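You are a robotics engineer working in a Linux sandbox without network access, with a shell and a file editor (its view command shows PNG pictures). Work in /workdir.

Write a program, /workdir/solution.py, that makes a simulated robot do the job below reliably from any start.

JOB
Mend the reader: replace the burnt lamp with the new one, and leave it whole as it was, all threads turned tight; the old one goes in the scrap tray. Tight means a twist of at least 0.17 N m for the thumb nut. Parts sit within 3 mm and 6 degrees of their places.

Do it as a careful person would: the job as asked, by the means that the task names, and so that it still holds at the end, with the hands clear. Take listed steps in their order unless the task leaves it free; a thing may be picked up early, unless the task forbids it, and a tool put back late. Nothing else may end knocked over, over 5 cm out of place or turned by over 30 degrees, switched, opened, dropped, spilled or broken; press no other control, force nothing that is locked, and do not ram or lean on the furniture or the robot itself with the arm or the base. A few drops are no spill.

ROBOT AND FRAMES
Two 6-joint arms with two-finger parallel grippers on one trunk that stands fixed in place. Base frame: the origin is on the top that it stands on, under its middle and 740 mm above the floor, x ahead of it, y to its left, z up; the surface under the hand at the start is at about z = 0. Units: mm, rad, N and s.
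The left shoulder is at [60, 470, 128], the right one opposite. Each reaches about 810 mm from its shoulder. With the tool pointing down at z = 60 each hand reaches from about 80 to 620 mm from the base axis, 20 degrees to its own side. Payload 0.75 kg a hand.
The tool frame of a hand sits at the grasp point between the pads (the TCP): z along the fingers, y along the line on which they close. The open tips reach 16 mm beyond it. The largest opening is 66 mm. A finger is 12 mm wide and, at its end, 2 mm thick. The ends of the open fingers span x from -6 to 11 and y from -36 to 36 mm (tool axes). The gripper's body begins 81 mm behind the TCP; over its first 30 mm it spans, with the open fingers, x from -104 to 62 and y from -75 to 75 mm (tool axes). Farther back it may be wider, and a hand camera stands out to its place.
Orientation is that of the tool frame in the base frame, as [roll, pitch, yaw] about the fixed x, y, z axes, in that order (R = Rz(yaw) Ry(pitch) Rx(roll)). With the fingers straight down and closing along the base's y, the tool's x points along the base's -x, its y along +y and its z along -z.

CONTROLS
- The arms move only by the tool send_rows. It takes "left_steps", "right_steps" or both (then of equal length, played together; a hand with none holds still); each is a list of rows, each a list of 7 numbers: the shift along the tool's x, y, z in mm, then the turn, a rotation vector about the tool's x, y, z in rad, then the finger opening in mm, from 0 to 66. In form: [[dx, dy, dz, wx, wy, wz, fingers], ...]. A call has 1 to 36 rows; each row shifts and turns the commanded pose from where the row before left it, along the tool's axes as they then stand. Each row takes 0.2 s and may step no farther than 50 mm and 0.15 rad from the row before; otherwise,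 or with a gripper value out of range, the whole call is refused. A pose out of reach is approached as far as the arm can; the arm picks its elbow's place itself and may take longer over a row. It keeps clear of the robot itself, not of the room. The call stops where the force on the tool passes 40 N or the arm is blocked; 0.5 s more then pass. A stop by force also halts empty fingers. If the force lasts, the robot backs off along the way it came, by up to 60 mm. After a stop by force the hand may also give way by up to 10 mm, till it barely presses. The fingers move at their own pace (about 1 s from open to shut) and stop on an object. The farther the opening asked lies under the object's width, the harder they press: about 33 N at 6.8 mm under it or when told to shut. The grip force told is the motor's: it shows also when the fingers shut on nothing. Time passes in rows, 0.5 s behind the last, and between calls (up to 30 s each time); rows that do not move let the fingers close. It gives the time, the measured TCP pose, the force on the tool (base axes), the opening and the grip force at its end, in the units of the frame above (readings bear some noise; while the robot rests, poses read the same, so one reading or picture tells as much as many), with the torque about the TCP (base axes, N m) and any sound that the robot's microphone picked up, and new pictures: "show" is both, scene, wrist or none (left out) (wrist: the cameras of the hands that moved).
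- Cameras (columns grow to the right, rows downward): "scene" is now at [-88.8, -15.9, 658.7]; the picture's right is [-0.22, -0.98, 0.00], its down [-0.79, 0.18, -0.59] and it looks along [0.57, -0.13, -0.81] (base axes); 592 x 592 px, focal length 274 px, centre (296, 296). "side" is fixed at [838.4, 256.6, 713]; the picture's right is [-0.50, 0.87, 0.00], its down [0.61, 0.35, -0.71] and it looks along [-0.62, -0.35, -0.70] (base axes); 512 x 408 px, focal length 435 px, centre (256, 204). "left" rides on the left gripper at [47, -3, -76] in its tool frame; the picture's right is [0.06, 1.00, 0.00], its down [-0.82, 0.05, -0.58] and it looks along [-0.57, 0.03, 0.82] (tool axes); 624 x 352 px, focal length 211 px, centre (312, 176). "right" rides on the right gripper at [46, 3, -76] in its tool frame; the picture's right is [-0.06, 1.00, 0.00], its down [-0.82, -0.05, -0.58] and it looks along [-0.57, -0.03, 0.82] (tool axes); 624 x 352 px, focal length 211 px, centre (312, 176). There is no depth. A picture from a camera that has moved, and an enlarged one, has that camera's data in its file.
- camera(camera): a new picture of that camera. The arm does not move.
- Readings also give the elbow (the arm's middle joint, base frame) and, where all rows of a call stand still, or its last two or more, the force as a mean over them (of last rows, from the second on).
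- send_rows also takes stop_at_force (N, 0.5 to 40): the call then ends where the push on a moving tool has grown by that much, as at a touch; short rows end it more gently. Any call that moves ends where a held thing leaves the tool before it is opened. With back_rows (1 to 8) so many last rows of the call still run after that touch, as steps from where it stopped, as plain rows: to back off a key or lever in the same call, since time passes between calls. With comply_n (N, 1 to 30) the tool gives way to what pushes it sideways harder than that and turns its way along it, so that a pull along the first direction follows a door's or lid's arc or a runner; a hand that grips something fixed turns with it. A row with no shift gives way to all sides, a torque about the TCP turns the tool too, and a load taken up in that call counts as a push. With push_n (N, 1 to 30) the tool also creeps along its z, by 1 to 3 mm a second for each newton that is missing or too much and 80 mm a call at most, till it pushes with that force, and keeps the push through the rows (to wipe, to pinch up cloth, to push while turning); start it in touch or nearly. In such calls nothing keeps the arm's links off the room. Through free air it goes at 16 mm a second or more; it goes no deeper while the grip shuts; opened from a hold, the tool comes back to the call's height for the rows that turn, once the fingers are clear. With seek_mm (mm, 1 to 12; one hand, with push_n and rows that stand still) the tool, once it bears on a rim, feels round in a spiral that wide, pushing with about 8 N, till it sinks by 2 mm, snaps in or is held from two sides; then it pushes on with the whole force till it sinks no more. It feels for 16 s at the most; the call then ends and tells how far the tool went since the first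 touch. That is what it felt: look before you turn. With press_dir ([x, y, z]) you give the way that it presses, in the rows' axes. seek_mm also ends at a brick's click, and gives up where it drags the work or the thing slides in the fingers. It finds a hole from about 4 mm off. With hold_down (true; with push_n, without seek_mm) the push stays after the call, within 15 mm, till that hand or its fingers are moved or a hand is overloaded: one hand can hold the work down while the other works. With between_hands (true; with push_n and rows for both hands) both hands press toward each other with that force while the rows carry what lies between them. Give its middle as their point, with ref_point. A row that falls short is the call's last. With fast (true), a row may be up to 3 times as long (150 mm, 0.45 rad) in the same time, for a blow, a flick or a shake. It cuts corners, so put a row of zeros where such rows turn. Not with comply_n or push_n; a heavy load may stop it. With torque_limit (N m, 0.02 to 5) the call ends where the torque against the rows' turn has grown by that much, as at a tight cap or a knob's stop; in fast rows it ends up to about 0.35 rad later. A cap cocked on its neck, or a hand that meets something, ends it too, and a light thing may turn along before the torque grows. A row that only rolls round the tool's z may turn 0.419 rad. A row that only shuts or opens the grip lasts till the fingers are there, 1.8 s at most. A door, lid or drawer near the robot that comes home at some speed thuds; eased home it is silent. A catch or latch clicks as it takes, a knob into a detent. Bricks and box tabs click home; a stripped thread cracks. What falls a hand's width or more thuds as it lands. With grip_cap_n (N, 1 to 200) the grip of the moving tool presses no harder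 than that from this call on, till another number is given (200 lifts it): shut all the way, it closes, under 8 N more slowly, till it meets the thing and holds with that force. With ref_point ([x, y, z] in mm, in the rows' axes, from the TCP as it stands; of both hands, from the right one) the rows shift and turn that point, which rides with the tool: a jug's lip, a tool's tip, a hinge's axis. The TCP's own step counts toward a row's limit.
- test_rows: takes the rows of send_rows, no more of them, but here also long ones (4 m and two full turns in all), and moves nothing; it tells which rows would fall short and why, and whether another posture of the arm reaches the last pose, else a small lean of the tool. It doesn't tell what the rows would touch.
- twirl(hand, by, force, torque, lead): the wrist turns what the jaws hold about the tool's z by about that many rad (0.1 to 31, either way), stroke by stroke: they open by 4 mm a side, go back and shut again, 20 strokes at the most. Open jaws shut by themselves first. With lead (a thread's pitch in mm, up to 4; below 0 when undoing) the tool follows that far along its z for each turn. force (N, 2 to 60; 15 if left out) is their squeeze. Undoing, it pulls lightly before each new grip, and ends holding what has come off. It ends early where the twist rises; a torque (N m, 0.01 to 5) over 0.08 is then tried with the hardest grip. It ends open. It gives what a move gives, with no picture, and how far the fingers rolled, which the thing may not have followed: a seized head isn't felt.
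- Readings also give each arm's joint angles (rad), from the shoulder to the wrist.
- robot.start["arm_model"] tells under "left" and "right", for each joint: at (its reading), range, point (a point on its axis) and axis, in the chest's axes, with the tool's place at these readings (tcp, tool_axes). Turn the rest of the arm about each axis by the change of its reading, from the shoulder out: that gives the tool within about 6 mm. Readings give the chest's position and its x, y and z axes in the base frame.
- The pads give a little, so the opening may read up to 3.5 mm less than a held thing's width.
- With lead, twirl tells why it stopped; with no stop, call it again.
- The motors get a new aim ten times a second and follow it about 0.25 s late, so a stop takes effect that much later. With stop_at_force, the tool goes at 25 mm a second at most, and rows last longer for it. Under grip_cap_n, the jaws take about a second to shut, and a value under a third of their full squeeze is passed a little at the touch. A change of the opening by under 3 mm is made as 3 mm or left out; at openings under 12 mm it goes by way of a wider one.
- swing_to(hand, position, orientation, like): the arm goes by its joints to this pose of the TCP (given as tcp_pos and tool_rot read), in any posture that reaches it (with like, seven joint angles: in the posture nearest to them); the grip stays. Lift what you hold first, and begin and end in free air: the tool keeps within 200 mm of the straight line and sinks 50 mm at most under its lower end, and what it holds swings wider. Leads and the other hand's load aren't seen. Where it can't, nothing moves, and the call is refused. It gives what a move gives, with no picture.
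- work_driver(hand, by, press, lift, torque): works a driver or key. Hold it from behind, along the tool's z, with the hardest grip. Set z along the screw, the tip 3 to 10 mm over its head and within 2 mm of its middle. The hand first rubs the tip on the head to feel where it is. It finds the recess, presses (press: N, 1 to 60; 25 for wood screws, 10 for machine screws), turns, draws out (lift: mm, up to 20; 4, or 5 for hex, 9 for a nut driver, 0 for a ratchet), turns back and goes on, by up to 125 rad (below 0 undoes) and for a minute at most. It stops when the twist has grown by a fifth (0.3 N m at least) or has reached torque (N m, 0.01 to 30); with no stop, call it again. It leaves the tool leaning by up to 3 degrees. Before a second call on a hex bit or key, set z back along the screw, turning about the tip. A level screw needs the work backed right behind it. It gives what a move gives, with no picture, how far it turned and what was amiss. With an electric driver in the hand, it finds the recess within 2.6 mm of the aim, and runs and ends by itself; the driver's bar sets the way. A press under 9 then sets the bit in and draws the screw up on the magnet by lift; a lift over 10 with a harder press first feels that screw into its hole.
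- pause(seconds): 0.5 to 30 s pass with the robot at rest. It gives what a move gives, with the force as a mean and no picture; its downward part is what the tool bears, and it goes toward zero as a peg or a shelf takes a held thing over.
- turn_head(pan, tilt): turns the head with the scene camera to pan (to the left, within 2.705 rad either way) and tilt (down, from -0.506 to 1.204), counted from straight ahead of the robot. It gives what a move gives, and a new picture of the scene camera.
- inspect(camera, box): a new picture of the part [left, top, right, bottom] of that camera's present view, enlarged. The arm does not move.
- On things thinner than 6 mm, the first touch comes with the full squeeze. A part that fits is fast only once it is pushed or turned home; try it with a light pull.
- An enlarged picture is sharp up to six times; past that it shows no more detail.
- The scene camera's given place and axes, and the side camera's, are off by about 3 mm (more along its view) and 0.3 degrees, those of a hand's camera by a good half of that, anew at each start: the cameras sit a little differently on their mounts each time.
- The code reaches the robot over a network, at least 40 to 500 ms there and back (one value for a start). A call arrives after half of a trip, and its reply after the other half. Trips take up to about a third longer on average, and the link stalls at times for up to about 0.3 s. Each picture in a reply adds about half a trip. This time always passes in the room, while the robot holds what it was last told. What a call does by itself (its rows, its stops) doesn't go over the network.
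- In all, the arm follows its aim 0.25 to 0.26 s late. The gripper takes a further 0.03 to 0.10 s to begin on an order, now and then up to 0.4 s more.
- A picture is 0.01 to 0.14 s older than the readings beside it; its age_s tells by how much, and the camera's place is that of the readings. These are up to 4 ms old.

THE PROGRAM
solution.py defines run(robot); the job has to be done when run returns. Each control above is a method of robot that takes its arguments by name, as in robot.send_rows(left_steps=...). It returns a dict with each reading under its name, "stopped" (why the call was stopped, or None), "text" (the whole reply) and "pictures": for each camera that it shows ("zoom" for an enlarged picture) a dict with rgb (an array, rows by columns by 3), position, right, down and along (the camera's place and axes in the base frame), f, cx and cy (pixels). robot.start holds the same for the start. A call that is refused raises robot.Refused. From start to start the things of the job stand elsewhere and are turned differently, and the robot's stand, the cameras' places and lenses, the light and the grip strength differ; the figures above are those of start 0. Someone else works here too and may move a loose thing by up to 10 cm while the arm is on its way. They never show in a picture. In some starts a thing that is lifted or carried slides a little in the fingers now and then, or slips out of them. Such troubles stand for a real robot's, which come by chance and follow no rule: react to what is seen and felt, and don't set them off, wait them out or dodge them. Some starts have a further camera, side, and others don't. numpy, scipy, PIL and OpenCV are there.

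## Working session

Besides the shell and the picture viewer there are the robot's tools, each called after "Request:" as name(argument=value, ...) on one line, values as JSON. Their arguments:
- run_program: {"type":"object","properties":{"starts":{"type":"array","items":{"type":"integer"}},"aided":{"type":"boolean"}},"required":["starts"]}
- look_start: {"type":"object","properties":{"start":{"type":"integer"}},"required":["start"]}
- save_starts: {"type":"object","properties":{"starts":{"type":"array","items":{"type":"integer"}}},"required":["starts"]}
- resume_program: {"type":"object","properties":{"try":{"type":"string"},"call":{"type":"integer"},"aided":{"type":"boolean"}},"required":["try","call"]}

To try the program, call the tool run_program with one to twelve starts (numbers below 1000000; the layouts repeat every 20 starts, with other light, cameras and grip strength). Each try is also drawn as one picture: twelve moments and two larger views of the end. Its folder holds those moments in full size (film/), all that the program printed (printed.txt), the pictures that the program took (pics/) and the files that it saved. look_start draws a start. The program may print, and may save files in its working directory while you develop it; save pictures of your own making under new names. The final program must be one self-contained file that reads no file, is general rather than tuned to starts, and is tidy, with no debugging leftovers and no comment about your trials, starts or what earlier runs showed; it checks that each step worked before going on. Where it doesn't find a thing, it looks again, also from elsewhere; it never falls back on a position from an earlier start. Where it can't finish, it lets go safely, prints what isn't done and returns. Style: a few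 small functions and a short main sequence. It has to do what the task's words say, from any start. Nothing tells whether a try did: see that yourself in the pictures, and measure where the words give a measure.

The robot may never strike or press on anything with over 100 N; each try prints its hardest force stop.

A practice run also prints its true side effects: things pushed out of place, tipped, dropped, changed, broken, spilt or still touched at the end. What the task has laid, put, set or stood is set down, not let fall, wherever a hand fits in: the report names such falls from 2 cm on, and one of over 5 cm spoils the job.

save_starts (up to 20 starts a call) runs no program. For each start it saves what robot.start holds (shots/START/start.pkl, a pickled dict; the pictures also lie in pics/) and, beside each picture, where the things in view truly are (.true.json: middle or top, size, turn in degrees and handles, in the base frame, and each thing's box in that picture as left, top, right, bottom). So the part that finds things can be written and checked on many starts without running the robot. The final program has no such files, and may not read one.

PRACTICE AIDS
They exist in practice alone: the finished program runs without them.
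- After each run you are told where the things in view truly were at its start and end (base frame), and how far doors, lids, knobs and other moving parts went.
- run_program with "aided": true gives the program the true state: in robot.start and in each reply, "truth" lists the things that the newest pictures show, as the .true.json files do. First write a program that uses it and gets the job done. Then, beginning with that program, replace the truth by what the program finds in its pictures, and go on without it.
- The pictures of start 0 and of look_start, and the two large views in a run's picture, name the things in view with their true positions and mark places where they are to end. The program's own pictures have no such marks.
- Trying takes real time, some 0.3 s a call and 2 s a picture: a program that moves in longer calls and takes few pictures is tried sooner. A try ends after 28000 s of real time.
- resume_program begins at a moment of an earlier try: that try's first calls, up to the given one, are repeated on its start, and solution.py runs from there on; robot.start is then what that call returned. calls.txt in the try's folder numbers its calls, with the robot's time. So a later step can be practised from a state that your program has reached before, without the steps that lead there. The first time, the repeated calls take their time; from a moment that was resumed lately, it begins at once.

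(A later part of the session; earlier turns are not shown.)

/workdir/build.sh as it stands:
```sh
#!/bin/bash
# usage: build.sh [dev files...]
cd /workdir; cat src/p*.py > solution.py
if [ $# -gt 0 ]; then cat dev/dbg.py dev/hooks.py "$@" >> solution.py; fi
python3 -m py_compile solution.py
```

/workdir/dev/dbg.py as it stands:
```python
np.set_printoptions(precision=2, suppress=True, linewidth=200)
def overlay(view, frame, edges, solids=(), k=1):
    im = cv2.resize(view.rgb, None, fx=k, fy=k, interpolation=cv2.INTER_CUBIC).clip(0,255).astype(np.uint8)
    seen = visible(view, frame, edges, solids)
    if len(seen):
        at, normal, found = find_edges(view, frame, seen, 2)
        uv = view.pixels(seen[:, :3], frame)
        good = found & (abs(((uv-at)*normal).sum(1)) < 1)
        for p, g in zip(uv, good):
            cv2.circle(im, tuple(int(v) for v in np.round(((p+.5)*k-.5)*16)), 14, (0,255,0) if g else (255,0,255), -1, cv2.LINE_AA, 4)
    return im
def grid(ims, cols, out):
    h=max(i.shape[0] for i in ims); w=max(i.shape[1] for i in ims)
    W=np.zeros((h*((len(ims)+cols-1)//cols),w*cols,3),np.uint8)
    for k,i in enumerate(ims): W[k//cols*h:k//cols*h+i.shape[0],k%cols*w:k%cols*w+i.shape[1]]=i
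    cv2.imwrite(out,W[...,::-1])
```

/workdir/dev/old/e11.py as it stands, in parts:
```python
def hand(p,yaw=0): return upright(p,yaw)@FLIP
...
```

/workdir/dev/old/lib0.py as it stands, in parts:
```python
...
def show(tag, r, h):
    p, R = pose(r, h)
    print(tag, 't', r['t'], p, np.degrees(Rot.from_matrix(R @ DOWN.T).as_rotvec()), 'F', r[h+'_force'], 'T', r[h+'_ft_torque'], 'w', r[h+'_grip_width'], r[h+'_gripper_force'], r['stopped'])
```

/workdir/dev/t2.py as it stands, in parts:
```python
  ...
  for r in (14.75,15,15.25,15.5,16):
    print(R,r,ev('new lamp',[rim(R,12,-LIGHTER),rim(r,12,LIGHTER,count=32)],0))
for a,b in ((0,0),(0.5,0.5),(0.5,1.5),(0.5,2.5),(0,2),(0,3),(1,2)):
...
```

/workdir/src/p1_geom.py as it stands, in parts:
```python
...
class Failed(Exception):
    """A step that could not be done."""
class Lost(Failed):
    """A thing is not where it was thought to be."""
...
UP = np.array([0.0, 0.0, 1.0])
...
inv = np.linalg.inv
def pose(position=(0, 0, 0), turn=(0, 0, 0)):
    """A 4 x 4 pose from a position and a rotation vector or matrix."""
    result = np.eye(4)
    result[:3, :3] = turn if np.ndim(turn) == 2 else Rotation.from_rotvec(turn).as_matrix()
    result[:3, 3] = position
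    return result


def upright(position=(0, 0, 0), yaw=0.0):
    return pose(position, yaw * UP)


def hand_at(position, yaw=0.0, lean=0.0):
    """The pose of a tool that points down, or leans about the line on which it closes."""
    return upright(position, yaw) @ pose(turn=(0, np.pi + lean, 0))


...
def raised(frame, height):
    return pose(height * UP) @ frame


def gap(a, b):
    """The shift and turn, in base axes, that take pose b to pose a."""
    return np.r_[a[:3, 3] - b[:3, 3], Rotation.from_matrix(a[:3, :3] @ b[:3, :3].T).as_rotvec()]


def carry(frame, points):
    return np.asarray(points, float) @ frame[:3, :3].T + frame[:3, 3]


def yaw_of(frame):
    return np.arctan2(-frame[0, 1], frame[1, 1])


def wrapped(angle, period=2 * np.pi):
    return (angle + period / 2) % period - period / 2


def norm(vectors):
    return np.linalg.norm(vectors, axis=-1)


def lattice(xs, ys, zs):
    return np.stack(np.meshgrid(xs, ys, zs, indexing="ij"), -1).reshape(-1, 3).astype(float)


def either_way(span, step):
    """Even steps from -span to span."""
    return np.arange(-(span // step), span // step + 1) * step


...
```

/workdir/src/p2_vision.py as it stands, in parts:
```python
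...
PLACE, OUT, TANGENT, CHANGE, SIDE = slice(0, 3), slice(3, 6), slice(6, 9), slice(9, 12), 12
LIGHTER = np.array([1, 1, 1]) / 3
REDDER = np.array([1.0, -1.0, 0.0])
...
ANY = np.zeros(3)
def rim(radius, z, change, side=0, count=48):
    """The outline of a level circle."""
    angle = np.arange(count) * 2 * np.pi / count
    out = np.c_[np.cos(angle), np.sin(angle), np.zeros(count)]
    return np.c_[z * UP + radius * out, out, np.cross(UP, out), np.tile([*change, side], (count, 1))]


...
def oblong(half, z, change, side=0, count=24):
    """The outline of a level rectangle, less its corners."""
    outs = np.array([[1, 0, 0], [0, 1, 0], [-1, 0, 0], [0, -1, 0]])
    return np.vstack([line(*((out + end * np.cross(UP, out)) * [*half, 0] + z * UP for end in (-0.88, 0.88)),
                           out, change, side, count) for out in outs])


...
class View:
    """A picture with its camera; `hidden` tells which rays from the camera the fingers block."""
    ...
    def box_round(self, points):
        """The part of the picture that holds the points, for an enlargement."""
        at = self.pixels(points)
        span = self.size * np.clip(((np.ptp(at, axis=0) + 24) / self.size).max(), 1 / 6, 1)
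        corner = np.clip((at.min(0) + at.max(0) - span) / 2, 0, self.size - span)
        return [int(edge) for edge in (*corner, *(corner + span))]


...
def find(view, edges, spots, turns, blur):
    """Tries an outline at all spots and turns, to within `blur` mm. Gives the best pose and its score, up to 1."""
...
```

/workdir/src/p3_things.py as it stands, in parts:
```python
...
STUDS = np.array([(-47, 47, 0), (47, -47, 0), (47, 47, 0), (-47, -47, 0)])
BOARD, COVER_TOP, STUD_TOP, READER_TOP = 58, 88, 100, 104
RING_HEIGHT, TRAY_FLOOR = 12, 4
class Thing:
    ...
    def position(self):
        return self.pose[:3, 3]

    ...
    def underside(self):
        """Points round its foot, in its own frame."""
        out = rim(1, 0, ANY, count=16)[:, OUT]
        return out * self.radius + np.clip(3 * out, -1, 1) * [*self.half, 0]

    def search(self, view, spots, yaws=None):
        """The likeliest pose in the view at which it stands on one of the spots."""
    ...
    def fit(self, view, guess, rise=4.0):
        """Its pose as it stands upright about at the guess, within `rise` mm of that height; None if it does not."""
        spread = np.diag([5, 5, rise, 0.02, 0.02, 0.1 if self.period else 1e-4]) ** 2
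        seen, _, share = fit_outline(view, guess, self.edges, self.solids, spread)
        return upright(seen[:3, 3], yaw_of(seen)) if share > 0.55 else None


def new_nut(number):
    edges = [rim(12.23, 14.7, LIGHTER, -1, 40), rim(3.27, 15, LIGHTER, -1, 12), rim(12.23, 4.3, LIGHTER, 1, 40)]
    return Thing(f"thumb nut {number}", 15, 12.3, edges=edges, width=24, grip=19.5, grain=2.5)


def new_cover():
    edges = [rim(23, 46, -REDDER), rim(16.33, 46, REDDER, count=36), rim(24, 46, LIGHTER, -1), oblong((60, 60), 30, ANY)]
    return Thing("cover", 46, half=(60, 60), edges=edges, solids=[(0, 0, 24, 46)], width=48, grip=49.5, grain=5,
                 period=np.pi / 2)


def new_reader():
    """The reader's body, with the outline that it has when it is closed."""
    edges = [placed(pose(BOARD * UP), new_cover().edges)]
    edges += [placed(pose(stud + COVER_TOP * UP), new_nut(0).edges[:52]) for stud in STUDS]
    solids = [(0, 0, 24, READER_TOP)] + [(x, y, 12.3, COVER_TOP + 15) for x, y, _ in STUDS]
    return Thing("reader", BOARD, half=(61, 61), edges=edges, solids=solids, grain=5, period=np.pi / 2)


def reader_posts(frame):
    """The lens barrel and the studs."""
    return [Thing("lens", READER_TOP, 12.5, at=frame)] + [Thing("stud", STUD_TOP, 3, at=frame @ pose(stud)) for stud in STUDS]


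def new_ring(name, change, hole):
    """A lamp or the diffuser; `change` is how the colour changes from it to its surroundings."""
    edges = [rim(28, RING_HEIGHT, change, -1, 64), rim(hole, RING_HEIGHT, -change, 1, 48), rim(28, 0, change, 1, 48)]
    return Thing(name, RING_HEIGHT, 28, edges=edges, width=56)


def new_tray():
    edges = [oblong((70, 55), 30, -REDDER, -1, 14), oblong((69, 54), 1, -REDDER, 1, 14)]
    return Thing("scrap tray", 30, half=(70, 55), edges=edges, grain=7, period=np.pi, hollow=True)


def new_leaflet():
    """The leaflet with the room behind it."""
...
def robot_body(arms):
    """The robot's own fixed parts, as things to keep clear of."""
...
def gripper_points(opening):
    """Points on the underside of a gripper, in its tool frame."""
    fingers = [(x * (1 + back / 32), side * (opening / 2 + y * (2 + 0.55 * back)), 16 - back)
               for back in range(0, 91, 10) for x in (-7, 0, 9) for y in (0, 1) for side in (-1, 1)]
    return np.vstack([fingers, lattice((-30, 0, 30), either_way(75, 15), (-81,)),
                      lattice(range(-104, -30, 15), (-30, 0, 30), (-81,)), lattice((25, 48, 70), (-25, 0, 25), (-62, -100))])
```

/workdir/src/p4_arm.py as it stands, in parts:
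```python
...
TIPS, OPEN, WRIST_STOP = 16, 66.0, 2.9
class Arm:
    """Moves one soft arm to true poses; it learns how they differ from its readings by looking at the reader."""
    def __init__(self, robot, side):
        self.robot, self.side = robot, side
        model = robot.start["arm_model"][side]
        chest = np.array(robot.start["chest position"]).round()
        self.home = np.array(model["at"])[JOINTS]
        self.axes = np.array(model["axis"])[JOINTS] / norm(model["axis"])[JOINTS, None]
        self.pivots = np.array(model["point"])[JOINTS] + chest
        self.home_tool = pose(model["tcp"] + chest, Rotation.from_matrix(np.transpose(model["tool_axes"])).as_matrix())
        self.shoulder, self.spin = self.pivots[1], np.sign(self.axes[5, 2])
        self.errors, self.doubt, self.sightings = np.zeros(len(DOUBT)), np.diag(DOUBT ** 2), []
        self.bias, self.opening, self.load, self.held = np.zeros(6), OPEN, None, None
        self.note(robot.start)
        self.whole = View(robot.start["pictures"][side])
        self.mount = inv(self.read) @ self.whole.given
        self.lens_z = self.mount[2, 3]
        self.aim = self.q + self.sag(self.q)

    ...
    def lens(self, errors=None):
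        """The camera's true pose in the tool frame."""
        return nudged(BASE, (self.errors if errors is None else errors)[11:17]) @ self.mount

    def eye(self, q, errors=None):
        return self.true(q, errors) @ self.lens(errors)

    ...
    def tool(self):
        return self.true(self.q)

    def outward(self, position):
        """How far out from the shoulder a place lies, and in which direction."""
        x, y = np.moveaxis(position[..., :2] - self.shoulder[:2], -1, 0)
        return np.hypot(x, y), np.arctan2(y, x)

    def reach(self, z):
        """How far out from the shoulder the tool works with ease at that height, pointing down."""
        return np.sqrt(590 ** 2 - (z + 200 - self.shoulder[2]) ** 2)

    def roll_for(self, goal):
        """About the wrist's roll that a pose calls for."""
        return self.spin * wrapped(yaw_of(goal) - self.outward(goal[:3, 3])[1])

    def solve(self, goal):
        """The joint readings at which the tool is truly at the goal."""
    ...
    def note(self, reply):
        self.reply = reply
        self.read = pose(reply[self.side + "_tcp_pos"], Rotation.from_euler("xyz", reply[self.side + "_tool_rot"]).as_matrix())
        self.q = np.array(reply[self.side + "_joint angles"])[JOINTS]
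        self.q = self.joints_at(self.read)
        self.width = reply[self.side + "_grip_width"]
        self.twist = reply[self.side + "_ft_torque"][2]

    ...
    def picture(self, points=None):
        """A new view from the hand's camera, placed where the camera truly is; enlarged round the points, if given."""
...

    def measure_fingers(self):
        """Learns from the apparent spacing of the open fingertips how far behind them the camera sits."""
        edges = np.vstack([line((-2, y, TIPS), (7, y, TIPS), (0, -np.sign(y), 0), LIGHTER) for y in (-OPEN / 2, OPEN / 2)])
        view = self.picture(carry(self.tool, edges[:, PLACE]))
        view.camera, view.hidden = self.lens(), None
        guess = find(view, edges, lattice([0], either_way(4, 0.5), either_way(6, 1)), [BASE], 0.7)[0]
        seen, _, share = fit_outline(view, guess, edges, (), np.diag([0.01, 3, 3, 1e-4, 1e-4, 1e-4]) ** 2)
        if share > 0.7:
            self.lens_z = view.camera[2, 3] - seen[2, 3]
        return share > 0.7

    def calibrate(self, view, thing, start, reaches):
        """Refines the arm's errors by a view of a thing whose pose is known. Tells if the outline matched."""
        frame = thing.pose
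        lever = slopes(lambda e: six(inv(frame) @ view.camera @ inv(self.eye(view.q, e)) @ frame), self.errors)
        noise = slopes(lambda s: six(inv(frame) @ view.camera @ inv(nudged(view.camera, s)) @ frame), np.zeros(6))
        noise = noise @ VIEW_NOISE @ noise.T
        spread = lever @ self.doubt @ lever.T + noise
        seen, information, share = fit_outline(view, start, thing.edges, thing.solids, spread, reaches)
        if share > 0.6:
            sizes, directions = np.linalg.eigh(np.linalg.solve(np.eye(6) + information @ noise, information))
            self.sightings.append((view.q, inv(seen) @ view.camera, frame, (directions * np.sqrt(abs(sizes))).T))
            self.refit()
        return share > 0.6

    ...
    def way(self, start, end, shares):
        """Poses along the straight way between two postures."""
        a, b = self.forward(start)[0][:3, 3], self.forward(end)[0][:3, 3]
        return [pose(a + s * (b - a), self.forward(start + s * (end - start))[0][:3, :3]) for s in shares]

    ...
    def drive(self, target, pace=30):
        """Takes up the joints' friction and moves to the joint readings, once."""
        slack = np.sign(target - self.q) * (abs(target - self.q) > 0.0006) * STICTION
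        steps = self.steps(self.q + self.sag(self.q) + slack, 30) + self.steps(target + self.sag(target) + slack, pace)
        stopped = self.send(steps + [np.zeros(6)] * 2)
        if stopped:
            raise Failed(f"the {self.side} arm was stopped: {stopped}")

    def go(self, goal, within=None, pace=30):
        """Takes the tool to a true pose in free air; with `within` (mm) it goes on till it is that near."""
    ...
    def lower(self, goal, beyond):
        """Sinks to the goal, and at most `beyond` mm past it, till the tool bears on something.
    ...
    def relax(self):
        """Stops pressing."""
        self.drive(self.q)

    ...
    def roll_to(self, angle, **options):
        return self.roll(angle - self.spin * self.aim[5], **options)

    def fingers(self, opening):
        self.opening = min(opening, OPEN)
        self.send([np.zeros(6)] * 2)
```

```bash
cd /workdir && python3 - <<'EOF'
import re
p=open('src/p3_things.py').read()
p=p.replace("edges = [rim(28, RING_HEIGHT, change, -1, 64), rim(hole, RING_HEIGHT, -change, 1, 48), rim(28, 0, change, 1, 48)]","edges = [rim(27.95, RING_HEIGHT, change, count=64), rim(hole, RING_HEIGHT, -change, count=36)]")
p=p.replace("oblong((70, 55), 30, -REDDER, -1, 14), oblong((69, 54), 1, -REDDER, 1, 14)","oblong((69.5, 54.5), 29.5, -REDDER, -1, 14), oblong((67.5, 52.5), 1, -REDDER, 1, 14)")
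open('src/p3_things.py','w').write(p)
p=open('src/p4_arm.py').read()
p=p.replace('''    def roll_for(self, goal):''','''    def reaches(self, position, z):
        return self.outward(position)[0] < self.reach(z)

    def in_reach(self, frame):
        """The pose, drawn in towards the shoulder as far as need be."""
        distance, heading = self.outward(frame[:3, 3])
        return pose(carry(upright(yaw=heading), [min(0, self.reach(frame[2, 3]) - distance), 0, 0])) @ frame

    def outline(self):
        """Points on the underside of the gripper and of its load, in the tool frame."""
        return np.vstack([gripper_points(self.width)] + ([carry(self.held, self.load.underside())] if self.load else []))

    def sweep(self, start, end):
        """About the poses that the tool passes between two others."""
        turn = wrapped(self.outward(end[:3, 3])[1] - self.outward(start[:3, 3])[1])
        turn += self.spin * (self.roll_for(end) - self.roll_for(start))
        return [pose((1 - s) * start[:3, 3] + s * end[:3, 3], (upright(yaw=s * turn) @ start)[:3, :3])
                for s in np.linspace(0, 1, 25)] + [end]

    def roll_for(self, goal):''')
p=p.replace('''    def calibrate(self, view''','''    def measure_load(self):
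        """Learns how the load sits in the fingers now."""
        thing, turn = self.load, np.kron(np.eye(2), self.held[:3, :3])
        view = self.picture(carry(self.tool @ self.held, thing.edges[:, PLACE]))
        view.camera = self.lens()
        spots = self.held[:3, 3] + lattice(either_way(8, 1), [0], either_way(6, 1))
        guess = find(view, thing.edges, spots, [pose(turn=self.held[:3, :3])], 1.5)[0]
        spread = turn.T @ np.diag([3, 1, 2, 0.01, 0.03, 0.02 if thing.period else 1e-4]) ** 2 @ turn
        self.held, _, share = fit_outline(view, guess, thing.edges, thing.solids, spread)
        return share

    def calibrate(self, view''')
p+='''
    def grip(self, thing):
        self.fingers(0)
        if abs(self.width - thing.width) > 4:
            self.fingers(thing.width + 18)
            raise Lost(f"the fingers did not find the {thing.name}")

    def take(self, thing):
        """Counts the gripped thing as the load."""
        self.load, self.held, thing.pose = thing, inv(self.tool) @ thing.pose, None

    def release(self):
        thing, there, self.load = self.load, self.tool @ self.held, None
        thing.pose = upright(there[:3, 3], yaw_of(there))
        self.fingers(thing.width + 14)
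'''
open('src/p4_arm.py','w').write(p)
EOF
cat > src/p5_bench.py <<'EOF'


# ---------------------------------------------------------------- finding and moving things

MARGIN = 15
TURNS, LEANS = np.arange(24) * np.pi / 12, (0, 0.25, -0.25)
# Views of the reader, from an arm's shoulder: ahead of it, aside of it, height, and turn of the hand.
VIEWPOINTS = [(-20, 0, 200, 0), (0, 0, 170, 1.4), (0, 0, 170, -1.4), (50, 50, 160, 0.8), (50, -50, 160, -0.8),
              (-70, 0, 160, 0)]


def field(step, near=40, far=500):
    """Spots on the table ahead of the robot."""
    return lattice(np.arange(near, far, step), either_way(460, step), [0])


class Bench:
    """The things on the table and the two arms that move them."""

    def __init__(self, robot):
        self.robot = robot
        self.arms = [Arm(robot, "left"), Arm(robot, "right")]
        self.leaflet, self.reader, self.tray, self.cover = new_leaflet(), new_reader(), new_tray(), new_cover()
        self.new_lamp = new_ring("new lamp", -LIGHTER, 15.5)
        self.burnt_lamp = new_ring("burnt lamp", -LIGHTER, 15.5)
        self.diffuser = new_ring("diffuser", -REDDER, 15.5)
        self.nuts = [new_nut(number + 1) for number in range(4)]
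        self.things = robot_body(self.arms) + [self.leaflet, self.reader, self.tray, self.cover, self.new_lamp,
                                               self.burnt_lamp, self.diffuser, *self.nuts]

    def others(self, but=None):
        return [thing for thing in self.things if thing.pose is not None and thing is not but]

    def distances(self, points, but=None):
        return np.array([thing.distance(points) for thing in self.others(but)])

    def seat(self, z, stud=(0, 0, 0)):
        """A place on the reader."""
        return self.reader.pose @ pose(z * UP + stud)

    # ------------------------------------------------------------ ways

    def route(self, arm, goal):
        """The lowest way up, across and down to the goal that keeps clear of all things, else the clearest."""
        start, outline, best = arm.tool, arm.outline(), (-np.inf, [])
        for height in np.arange(max(start[2, 3], goal[2, 3]), 300, 8):
            a, b = (arm.in_reach(raised(end, height - end[2, 3])) for end in (start, goal))
            for stops in ([a, b], [a, pose(a[:3, 3], b[:3, :3]), b], [a, pose(b[:3, 3], a[:3, :3]), b]):
                passed = [carry(frame, outline) for leg in zip(stops, stops[1:]) for frame in arm.sweep(*leg)]
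                clearance = self.distances(np.vstack(passed)).min()
                if clearance > MARGIN:
                    return stops
                if clearance > best[0] + 1:
                    best = clearance, stops
        if best[0] < 0:
            raise Failed(f"the {arm.side} arm has no clear way to {goal[:3, 3].round()}")
        return best[1]

    def follow(self, arm, goal):
        for stop in self.route(arm, goal) + [goal]:
            if norm(gap(stop, arm.tool) * [1, 1, 1, 100, 100, 100]) > 3:
                arm.go(stop)

    def rest(self, arm):
        """Takes the hand up and to its own side."""
        spot = np.array([arm.shoulder[0] + 240, 0.83 * arm.shoulder[1], 240])
        if norm(arm.tool[:3, 3] - spot) > 40:
            self.follow(arm, hand_at(spot, arm.outward(spot)[1]))

    def travel(self, arm, goal):
        """Takes the hand to the goal, or as near as it reaches with ease, with the other hand out of the way."""
        self.rest(self.arms[arm is self.arms[0]])
        self.follow(arm, arm.in_reach(goal))

    def viewpoint(self, arm, centre, ahead, aside, z, turn):
        spot = carry(upright(centre * [1, 1, 0], arm.outward(centre)[1]), [ahead, aside, z])
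        self.travel(arm, hand_at(spot, arm.outward(spot)[1] + turn))

    # ------------------------------------------------------------ looking

    def vacant(self, thing, spots):
        """The spots on the table that no other thing takes up."""
        return spots[self.distances(spots * [1, 1, 0], thing).min(0) > 0.7 * (thing.radius + thing.half.min())]

    def overview(self):
        for arm in self.arms:
            self.rest(arm)
        return View(self.robot.turn_head(pan=0, tilt=1.05)["pictures"]["scene"])

    def enlarged(self, whole, points):
        return View(self.robot.inspect(camera="scene", box=whole.box_round(points))["pictures"]["zoom"])

    def seek_from_above(self, thing):
        """Looks for a thing with the head's camera. Gives its pose, or None."""
        whole = self.overview()
        if thing is self.leaflet:
            spots = field(thing.grain, 300, 800)
            return thing.fit(whole, thing.search(whole, spots, either_way(0.8, 0.04)), 1)
        spots = self.vacant(thing, field(thing.grain))
        guess = thing.search(self.enlarged(whole, spots), spots)
        return thing.fit(self.enlarged(whole, carry(guess, lattice((-90, 90), (-90, 90), (0, thing.height)))), guess, 1)

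    def seek_by_hand(self, thing, centre):
        """Looks round a place with the hands' cameras. Gives the thing's pose, or None."""
        spots = self.vacant(thing, field(thing.grain))
        for place in ((0, 0, 210, 0), (60, 80, 210, -0.8), (60, -80, 210, 0.8), (-60, 0, 210, 0)):
            for arm in sorted(self.arms, key=lambda arm: arm.outward(centre)[0]):
                self.viewpoint(arm, centre, *place)
                guess = thing.search(arm.picture(), spots)
                seen = thing.fit(arm.picture(carry(guess, thing.underside())), guess)
                if seen is not None:
                    return seen

    def seek(self, thing, centre):
        """Finds a thing on the table, wherever it is."""
        thing.pose = None
        for _ in range(2):
            thing.pose = self.seek_from_above(thing)
            if thing.pose is None:
                thing.pose = self.seek_by_hand(thing, centre)
            if thing.pose is not None:
                return
        raise Failed(f"the {thing.name} is nowhere to be seen")

    def look(self, arm, thing, span):
        """Sees with the hand's camera where a thing stands, within `span` mm of where it should."""
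        steps = either_way(span, thing.grain)
        view = arm.picture(thing.position + (thing.extent + span) * rim(1, 0, ANY)[:, OUT] + thing.height * UP)
        yaws = yaw_of(thing.pose) + (either_way(0.3, 0.06) if thing.period else np.zeros(1))
        seen = thing.fit(view, thing.search(view, thing.position + lattice(steps, steps, [0]), yaws))
        if seen is None:
            raise Lost(f"the {thing.name} is not where it was")
        thing.pose = seen

    def calibrate(self, arm):
        """Lets an arm learn its errors from views of the closed reader."""
        reader = self.reader
        if not arm.measure_fingers():
            raise Failed(f"the {arm.side} camera does not show the fingers")
        for place in VIEWPOINTS:
            self.viewpoint(arm, reader.position, *place)
            view, steps = arm.picture(), either_way(12 if arm.sightings else 44, 2)
            spots = reader.position + lattice(steps, steps, [0])
            guess = find(view, reader.edges, spots, [pose(turn=reader.pose[:3, :3])], 2.5)[0]
            if arm.calibrate(view, reader, guess, (8, 6, 4, 3, 2, 2)):
                arm.calibrate(arm.picture(carry(reader.pose, reader.edges[:, PLACE])), reader, reader.pose, (3, 2, 2))
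        if len(arm.sightings) < 8:
            raise Failed(f"the {arm.side} camera does not show the reader")

    def survey(self):
        """Finds the things of the job and calibrates the arms."""
        for thing in (self.leaflet, self.reader):
            thing.pose = self.seek_from_above(thing)
        if self.reader.pose is None:
            raise Failed("the reader is nowhere to be seen")
        self.reader.pose = upright(self.reader.position * [1, 1, 0], wrapped(yaw_of(self.reader.pose), np.pi / 2))
        self.things += reader_posts(self.reader.pose)
        self.cover.pose = self.burnt_lamp.pose = self.seat(BOARD)
        self.diffuser.pose = self.seat(BOARD + RING_HEIGHT)
        for nut, stud in zip(self.nuts, STUDS):
            nut.pose = self.seat(COVER_TOP, stud)
        for arm in self.arms:
            self.calibrate(arm)
        for thing in (self.tray, self.new_lamp):
            self.seek(thing, self.reader.position)

    # ------------------------------------------------------------ choosing

    def free_spot(self, thing, arms):
        """A place on the table with room round it: on one arm's own side, or between two."""
        spots = field(10, 100, 440)
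        for arm in arms:
            spots = spots[arm.reaches(spots, 100) & (arm.outward(spots)[0] > 230)]
        if len(arms) == 1:
            spots = spots[spots[:, 1] * np.sign(arms[0].shoulder[1]) > 150]
        needed = [110 if other.position[2] + other.height > 50 else thing.extent + 35 for other in self.others(thing)]
        room = (self.distances(spots, thing).T - needed).min(1)
        return pose(spots[np.argmax(np.minimum(room, 0) - 0.02 * norm(spots - self.reader.position))])

    def awkwardness(self, arm, thing, tool):
        """How cramped a hand is that holds a thing with this pose of the tool."""
        gaps = self.distances(carry(tool, gripper_points(min(thing.width + 16, OPEN))), thing).min(1)
        roll = abs(arm.roll_for(tool))
        return (np.maximum(MARGIN - gaps, 0) ** 2).sum() + 2 * roll ** 2 + 1000 * (roll > 2.6)

    def choose_grasp(self, arm, thing, goal, period):
        """The easiest grasp, in the thing's frame, and the goal turned by the easiest multiple of the period."""
        options = []
        for lean in LEANS:
            grasps = [hand_at((thing.grip - 11) * UP, turn, lean) @ pose(-11 * UP) for turn in TURNS]
            take, leave = ([self.awkwardness(arm, thing, end @ grasp) for grasp in grasps] for end in (thing.pose, goal))
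            options += [(take[g] + leave[(g + t) % 24] + 200 * abs(lean), grasps[g], goal @ upright(yaw=TURNS[t]))
                        for g in range(24) for t in range(0, 24, round(period / TURNS[1]))]
        return min(options, key=lambda option: option[0])[1:]

    # ------------------------------------------------------------ picking and putting

    def clear_of_posts(self, frame):
        """How far a thing must rise from that pose to be free."""
        on_reader = self.reader.distance(frame[:3, 3] * [1, 1, 0]) < 0
        return READER_TOP + 5 - frame[2, 3] if on_reader else 15

    def pick(self, arm, thing, grasp):
        arm.fingers(thing.width + 18)
        self.travel(arm, raised(thing.pose @ grasp, 60))
        self.look(arm, thing, 25)
        arm.go(raised(thing.pose @ grasp, thing.height + TIPS - thing.grip + 8), 1.5)
        self.look(arm, thing, 6)
        arm.go(thing.pose @ grasp, 1)
        arm.grip(thing)
        rise = self.clear_of_posts(thing.pose)
        arm.take(thing)
        arm.go(raised(arm.tool, rise), pace=6)

    def put_down(self, arm, goal):
        """Sets the load on the table or in the tray."""
        thing = arm.load
        self.travel(arm, raised(goal, 45 if goal[2, 3] else 25) @ inv(arm.held))
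        arm.measure_load()
        arm.go(raised(goal, 12) @ inv(arm.held), 3, pace=10)
        if arm.lower(goal @ inv(arm.held), 10) > 9:
            raise Failed(f"something is in the way of the {thing.name}")
        arm.relax()
        arm.release()
        arm.go(arm.in_reach(raised(arm.tool, 40)), pace=15)
        self.look(arm, thing, 10)

    def park(self, thing):
        arm = min(self.arms, key=lambda arm: arm.outward(thing.position)[0])
        grasp, goal = self.choose_grasp(arm, thing, self.free_spot(thing, [arm]), TURNS[1])
        self.pick(arm, thing, grasp)
        self.put_down(arm, goal)
EOF
cat > src/p6_job.py <<'EOF'


# ---------------------------------------------------------------- thumb nuts

PITCH, STROKE = 1.0, 2 * WRIST_STOP / (2 * np.pi)


def grip_nut(arm, nut, roll):
    """Winds the open hand back to a roll of the wrist and takes the nut anew."""
    arm.fingers(nut.width + 12)
    arm.roll_to(roll)
    arm.go(hand_at(nut.position + nut.grip * UP, yaw_of(arm.tool)), 1.2)
    arm.grip(nut)


def reach_nut(bench, arm, nut):
    arm.fingers(nut.width + 14)
    above = hand_at(nut.position + (nut.height + TIPS + 5) * UP, arm.outward(nut.position)[1])
    bench.travel(arm, raised(above, 12))
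    arm.go(above, 1.5)
    arm.go(hand_at(nut.position + nut.grip * UP, yaw_of(above)), 1.5)


def unscrew(bench, nut):
    arm = min(bench.arms, key=lambda arm: arm.outward(nut.position)[0])
    reach_nut(bench, arm, nut)
    for stroke in range(12):
        grip_nut(arm, nut, -WRIST_STOP)
        arm.roll_to(WRIST_STOP)
        nut.pose = raised(nut.pose, min(PITCH * STROKE, COVER_TOP + 6 - nut.position[2]))
        if stroke >= 6:
            grip_nut(arm, nut, 0)
            low = arm.tool
            arm.drive(arm.solve(raised(low, 7)), pace=2)
            if arm.tool[2, 3] - low[2, 3] > 4:
                nut.pose = raised(nut.pose, arm.tool[2, 3] - low[2, 3])
                arm.take(nut)
                arm.go(raised(low, 13), pace=4)
                return bench.put_down(arm, bench.free_spot(nut, [arm]) @ upright(yaw=0))
            arm.relax()
    raise Failed(f"the {nut.name} does not come off")


def plan(bench):
    return [("find the things", bench.survey),
            *[(f"take off the {nut.name}", unscrew, bench, nut) for nut in bench.nuts],
            ("take off the cover", bench.park, bench.cover)]
EOF
cat > dev/hooks.py <<'EOF'
import pickle, time, os, traceback, functools
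_LOG=open('log.txt','w')
ROBOT=None; DEPTH=[0]; IMS=[]
def log(*a):
    print(f'[{ROBOT._n-1+BASE_N}]'+' '*DEPTH[0],*a,file=_LOG); _LOG.flush()
def fr(T):
    if T is None: return 'None'
    z=T[:3,2]*np.sign(T[2,2])
    return f'{T[:3,3].round(1)} yaw {np.degrees(yaw_of(T)):.1f} tilt {np.degrees(z[:2]).round(1)}'
def st(arm,tag=''):
    r=arm.reply; h=arm.side
    log(f"t={r['t']}",tag,h,fr(arm.tool),'F',r[h+'_force'],'T',r[h+'_ft_torque'],'w',r[h+'_grip_width'],r[h+'_gripper_force'],r['stopped'] or '')
def extra(r):
    keys=('t:','left_','right_','chest','head','left joints','right joints')
    return ' | '.join(l for l in r['text'].split('\n') if not l.startswith(keys))
def truth(r,name): return [(t['centre'],t['yaw'],t['tilt']) for t in r.get('truth',[]) if t['name']==name]
def brief(a):
    if isinstance(a,Arm): return a.side
    if isinstance(a,Thing): return a.name
    if isinstance(a,np.ndarray) and a.shape==(4,4): return fr(a)
    if isinstance(a,np.ndarray) and a.size<7: return str(a)
    if isinstance(a,(float,np.floating)): return f'{a:.2f}'
    if isinstance(a,(int,str,bool,np.bool_)) or a is None: return str(a)
    return '_'
def traced(owner,name,after=None,before=True):
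    f=owner[name] if isinstance(owner,dict) else getattr(owner,name)
    @functools.wraps(f)
    def g(*a,**k):
        if before: log('>',name,*[brief(x) for x in a],k or '')
        DEPTH[0]+=1; n=ROBOT._n
        try: r=f(*a,**k)
        except Failed as e: log('!!',name,repr(e)); raise
        finally: DEPTH[0]-=1
        if after: after(r,ROBOT._n-n,*a,**k)
        return r
    if isinstance(owner,dict): owner[name]=g
    else: setattr(owner,name,g)
def _go(r,n,arm,goal,within=None,pace=0):
    m=gap(goal,arm.tool); log('go',arm.side,fr(goal),within,'calls',n,'miss',m[:3].round(1),np.degrees(m[3:]).round(1),f"t={arm.reply['t']}")
traced(Arm,'go',_go,False)
traced(Arm,'lower',lambda r,n,arm,*a,**k:st(arm,f'lowered {r:.1f} calls {n}'),False)
traced(Arm,'grip',lambda r,n,arm,*a,**k:st(arm,'grip'),False)
traced(Arm,'measure_fingers',lambda r,n,arm:log('fingers',r,arm.lens_z-arm.mount[2,3]),False)
traced(Arm,'calibrate',lambda r,n,arm,*a:log('calibrate',r),False)
for _n in ('pick','put_down','park','seek','seek_by_hand','seek_from_above','put_on','move','recover'):
    if hasattr(Bench,_n): traced(Bench,_n)
traced(Bench,'look',lambda r,n,b,arm,thing,*a,**k:log('look',thing.name,fr(thing.pose)),False)
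_ml=Arm.measure_load
def _ml2(arm):
    h=arm.held; r=_ml(arm); d=gap(arm.held,h); log('load',arm.load.name,r,'held',arm.held[:3,3],'change',d[:3],np.degrees(d[3:])); return r
Arm.measure_load=_ml2
_fo=fit_outline
def fit_outline(view,guess,edges,solids,spread,*a):
    r=_fo(view,guess,edges,solids,spread,*a)
    if len(edges)<300:
        sc=find(view,edges,r[0][None,:3,3],[pose(turn=r[0][:3,:3])],1.5)[1]
        log('fit share %.2f score %.2f'%(r[2],sc),fr(r[0]),'pic',ROBOT._n-1)
        im=overlay(view,r[0],edges,solids); cv2.imwrite(f'fit_{ROBOT._n-1+BASE_N:04d}.jpg',im[...,::-1])
    return r
_send=Arm.send
def _send2(arm,steps,**k):
    try: return _send(arm,steps,**k)
    finally:
        e=extra(arm.reply)
        if e.strip(' |'): log('   note:',e[:300])
Arm.send=_send2
CLASSES={c.__name__:c for c in (Arm,Thing,View,Bench)}
class P(pickle.Pickler):
    def persistent_id(self,o):
        if o is ROBOT: return 'robot'
        if isinstance(o,type) and o in CLASSES.values(): return o.__name__
class U(pickle.Unpickler):
    def persistent_load(self,i): return ROBOT if i=='robot' else CLASSES[i]
def save_state(bench,k):
    P(open(f'state_{k}.pkl','wb')).dump((bench,ROBOT._n-1+BASE_N)); log('STATE',k,'t',max(a.reply['t'] for a in bench.arms))
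def load_state(path):
    global BASE_N
    bench,BASE_N=U(open(path,'rb')).load()
    fresh=Bench.__new__(Bench)
    for arm in bench.arms: arm.note(ROBOT.start)
    return bench
BASE_N=0
def play(robot,resume=None,first=0,last=None,tweak=None):
    global ROBOT
    ROBOT=robot
    bench=load_state(resume) if resume else Bench(robot)
    if tweak: tweak(bench)
    try:
        for k,(text,action,*args) in list(enumerate(plan(bench)))[first:last]:
            log('=====',k,text); action(*args); save_state(bench,k+1)
    except Exception as e:
        log(traceback.format_exc()); print('FAILED',repr(e)[:200]); return None
    return bench
EOF
cat > dev/r.py <<'EOF'
def run(robot):
    b=play(robot)
    if not b: return
    arm=b.arms[0]
    for place in ((0,0,170,0),(-60,0,130,0),(-30,0,130,1.2)):
        b.viewpoint(arm,b.reader.position,*place); arm.picture(); arm.picture(carry(b.seat(70),lattice((-35,35),(-35,35),(0,30))))
        log(robot.inspect(camera='side',box=[0,0,512,408]).get('truth'))
    save_state(b,'end')
EOF
./build.sh dev/r.py
```

```text
(no output)
```

Request:
run_program(starts=[0,2,4], aided=true)

```text
start 0: the program ran to its end; ended at 258 s after 130 calls; force stops 0; side effects: none; picture: runs/018_start0/film.png
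truly, at the start (base frame, mm): new lamp middle [137.0, -154.0, 6.0], turned 14.0 degrees; reader cover middle [330.0, 100.0, 81.0], turned -90.0 degrees; thumb nut middle [283.0, 147.0, 95.0], turned -90.0 degrees; thumb nut middle [377.0, 147.0, 95.0], turned -90.0 degrees; thumb nut middle [283.0, 53.0, 95.0], turned -90.0 degrees; thumb nut middle [377.0, 53.0, 95.0], turned -90.0 degrees; scrap top [420.0, -160.0, 4.0], turned -90.0 degrees; scrap tray middle [420.0, -160.0, 15.0], turned -90.0 degrees; leaflet middle [599.0, 60.0, 133.0], turned -92.0 degrees
truly, at the end (base frame, mm): new lamp middle [137.0, -154.0, 6.0], turned 14.0 degrees; reader cover middle [330.0, 100.0, 81.0], turned -90.0 degrees; thumb nut middle [327.0, 281.0, 8.0], turned 70.0 degrees; thumb nut middle [377.0, 147.0, 95.0], turned -90.0 degrees; thumb nut middle [283.0, 53.0, 95.0], turned -90.0 degrees; thumb nut middle [377.0, 53.0, 95.0], turned -90.0 degrees; scrap top [420.0, -160.0, 4.0], turned -90.0 degrees; leaflet middle [599.0, 60.0, 133.0], turned -92.0 degrees; scrap tray middle [420.0, -160.0, 15.0], turned -90.0 degrees
FAILED Lost('the thumb nut 1 is not where it was')

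start 2: the program ran to its end; ended at 339 s after 156 calls; force stops 0; side effects: none; picture: runs/018_start2/film.png
truly, at the start (base frame, mm): new lamp middle [373.0, 7.0, 6.0], turned 53.0 degrees; reader cover middle [280.0, 0.0, 81.0], turned -90.0 degrees; thumb nut middle [233.0, 47.0, 95.0], turned -90.0 degrees; thumb nut middle [327.0, 47.0, 95.0], turned -90.0 degrees; thumb nut middle [233.0, -47.0, 95.0], turned -90.0 degrees; thumb nut middle [327.0, -47.0, 95.0], turned -90.0 degrees; scrap top [378.0, -149.0, 4.0], turned 98.0 degrees; scrap tray middle [378.0, -149.0, 15.0], turned 98.0 degrees; leaflet middle [559.0, 0.0, 133.0], turned -90.0 degrees
truly, at the end (base frame, mm): new lamp middle [373.0, 7.0, 6.0], turned 53.0 degrees; reader cover middle [280.0, 0.0, 81.0], turned -90.0 degrees; thumb nut middle [282.0, 176.0, 8.0], turned 57.0 degrees; thumb nut middle [327.0, 47.0, 95.0], turned -90.0 degrees; thumb nut middle [233.0, -47.0, 95.0], turned -90.0 degrees; thumb nut middle [327.0, -47.0, 95.0], turned -90.0 degrees; scrap top [378.0, -149.0, 4.0], turned 98.0 degrees; leaflet middle [559.0, 0.0, 133.0], turned -90.0 degrees; scrap tray middle [378.0, -149.0, 15.0], turned 98.0 degrees
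FAILED Lost('the thumb nut 1 is not where it was')

start 4: the program ran to its end; ended at 304 s after 142 calls; force stops 0; side effects: none; picture: runs/018_start4/film.png
truly, at the start (base frame, mm): new lamp middle [231.0, -73.0, 6.0], turned 88.0 degrees; reader cover middle [330.0, 50.0, 81.0], turned -90.0 degrees; thumb nut middle [283.0, 97.0, 95.0], turned -90.0 degrees; thumb nut middle [377.0, 97.0, 95.0], turned -90.0 degrees; thumb nut middle [283.0, 3.0, 95.0], turned -90.0 degrees; thumb nut middle [377.0, 3.0, 95.0], turned -90.0 degrees; scrap top [413.0, -128.0, 4.0], turned 172.0 degrees; scrap tray middle [413.0, -128.0, 15.0], turned 172.0 degrees; leaflet middle [608.0, 32.0, 133.0], turned -88.0 degrees
truly, at the end (base frame, mm): new lamp middle [231.0, -73.0, 6.0], turned 88.0 degrees; reader cover middle [330.0, 50.0, 81.0], turned -90.0 degrees; thumb nut middle [336.0, 227.0, 8.0], turned 60.0 degrees; thumb nut middle [377.0, 97.0, 95.0], turned -90.0 degrees; thumb nut middle [283.0, 3.0, 95.0], turned -90.0 degrees; thumb nut middle [377.0, 3.0, 95.0], turned -90.0 degrees; scrap top [413.0, -128.0, 4.0], turned 172.0 degrees; leaflet middle [608.0, 32.0, 133.0], turned -88.0 degrees; scrap tray middle [413.0, -128.0, 15.0], turned 172.0 degrees
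FAILED Lost('the thumb nut 1 is not where it was')
```

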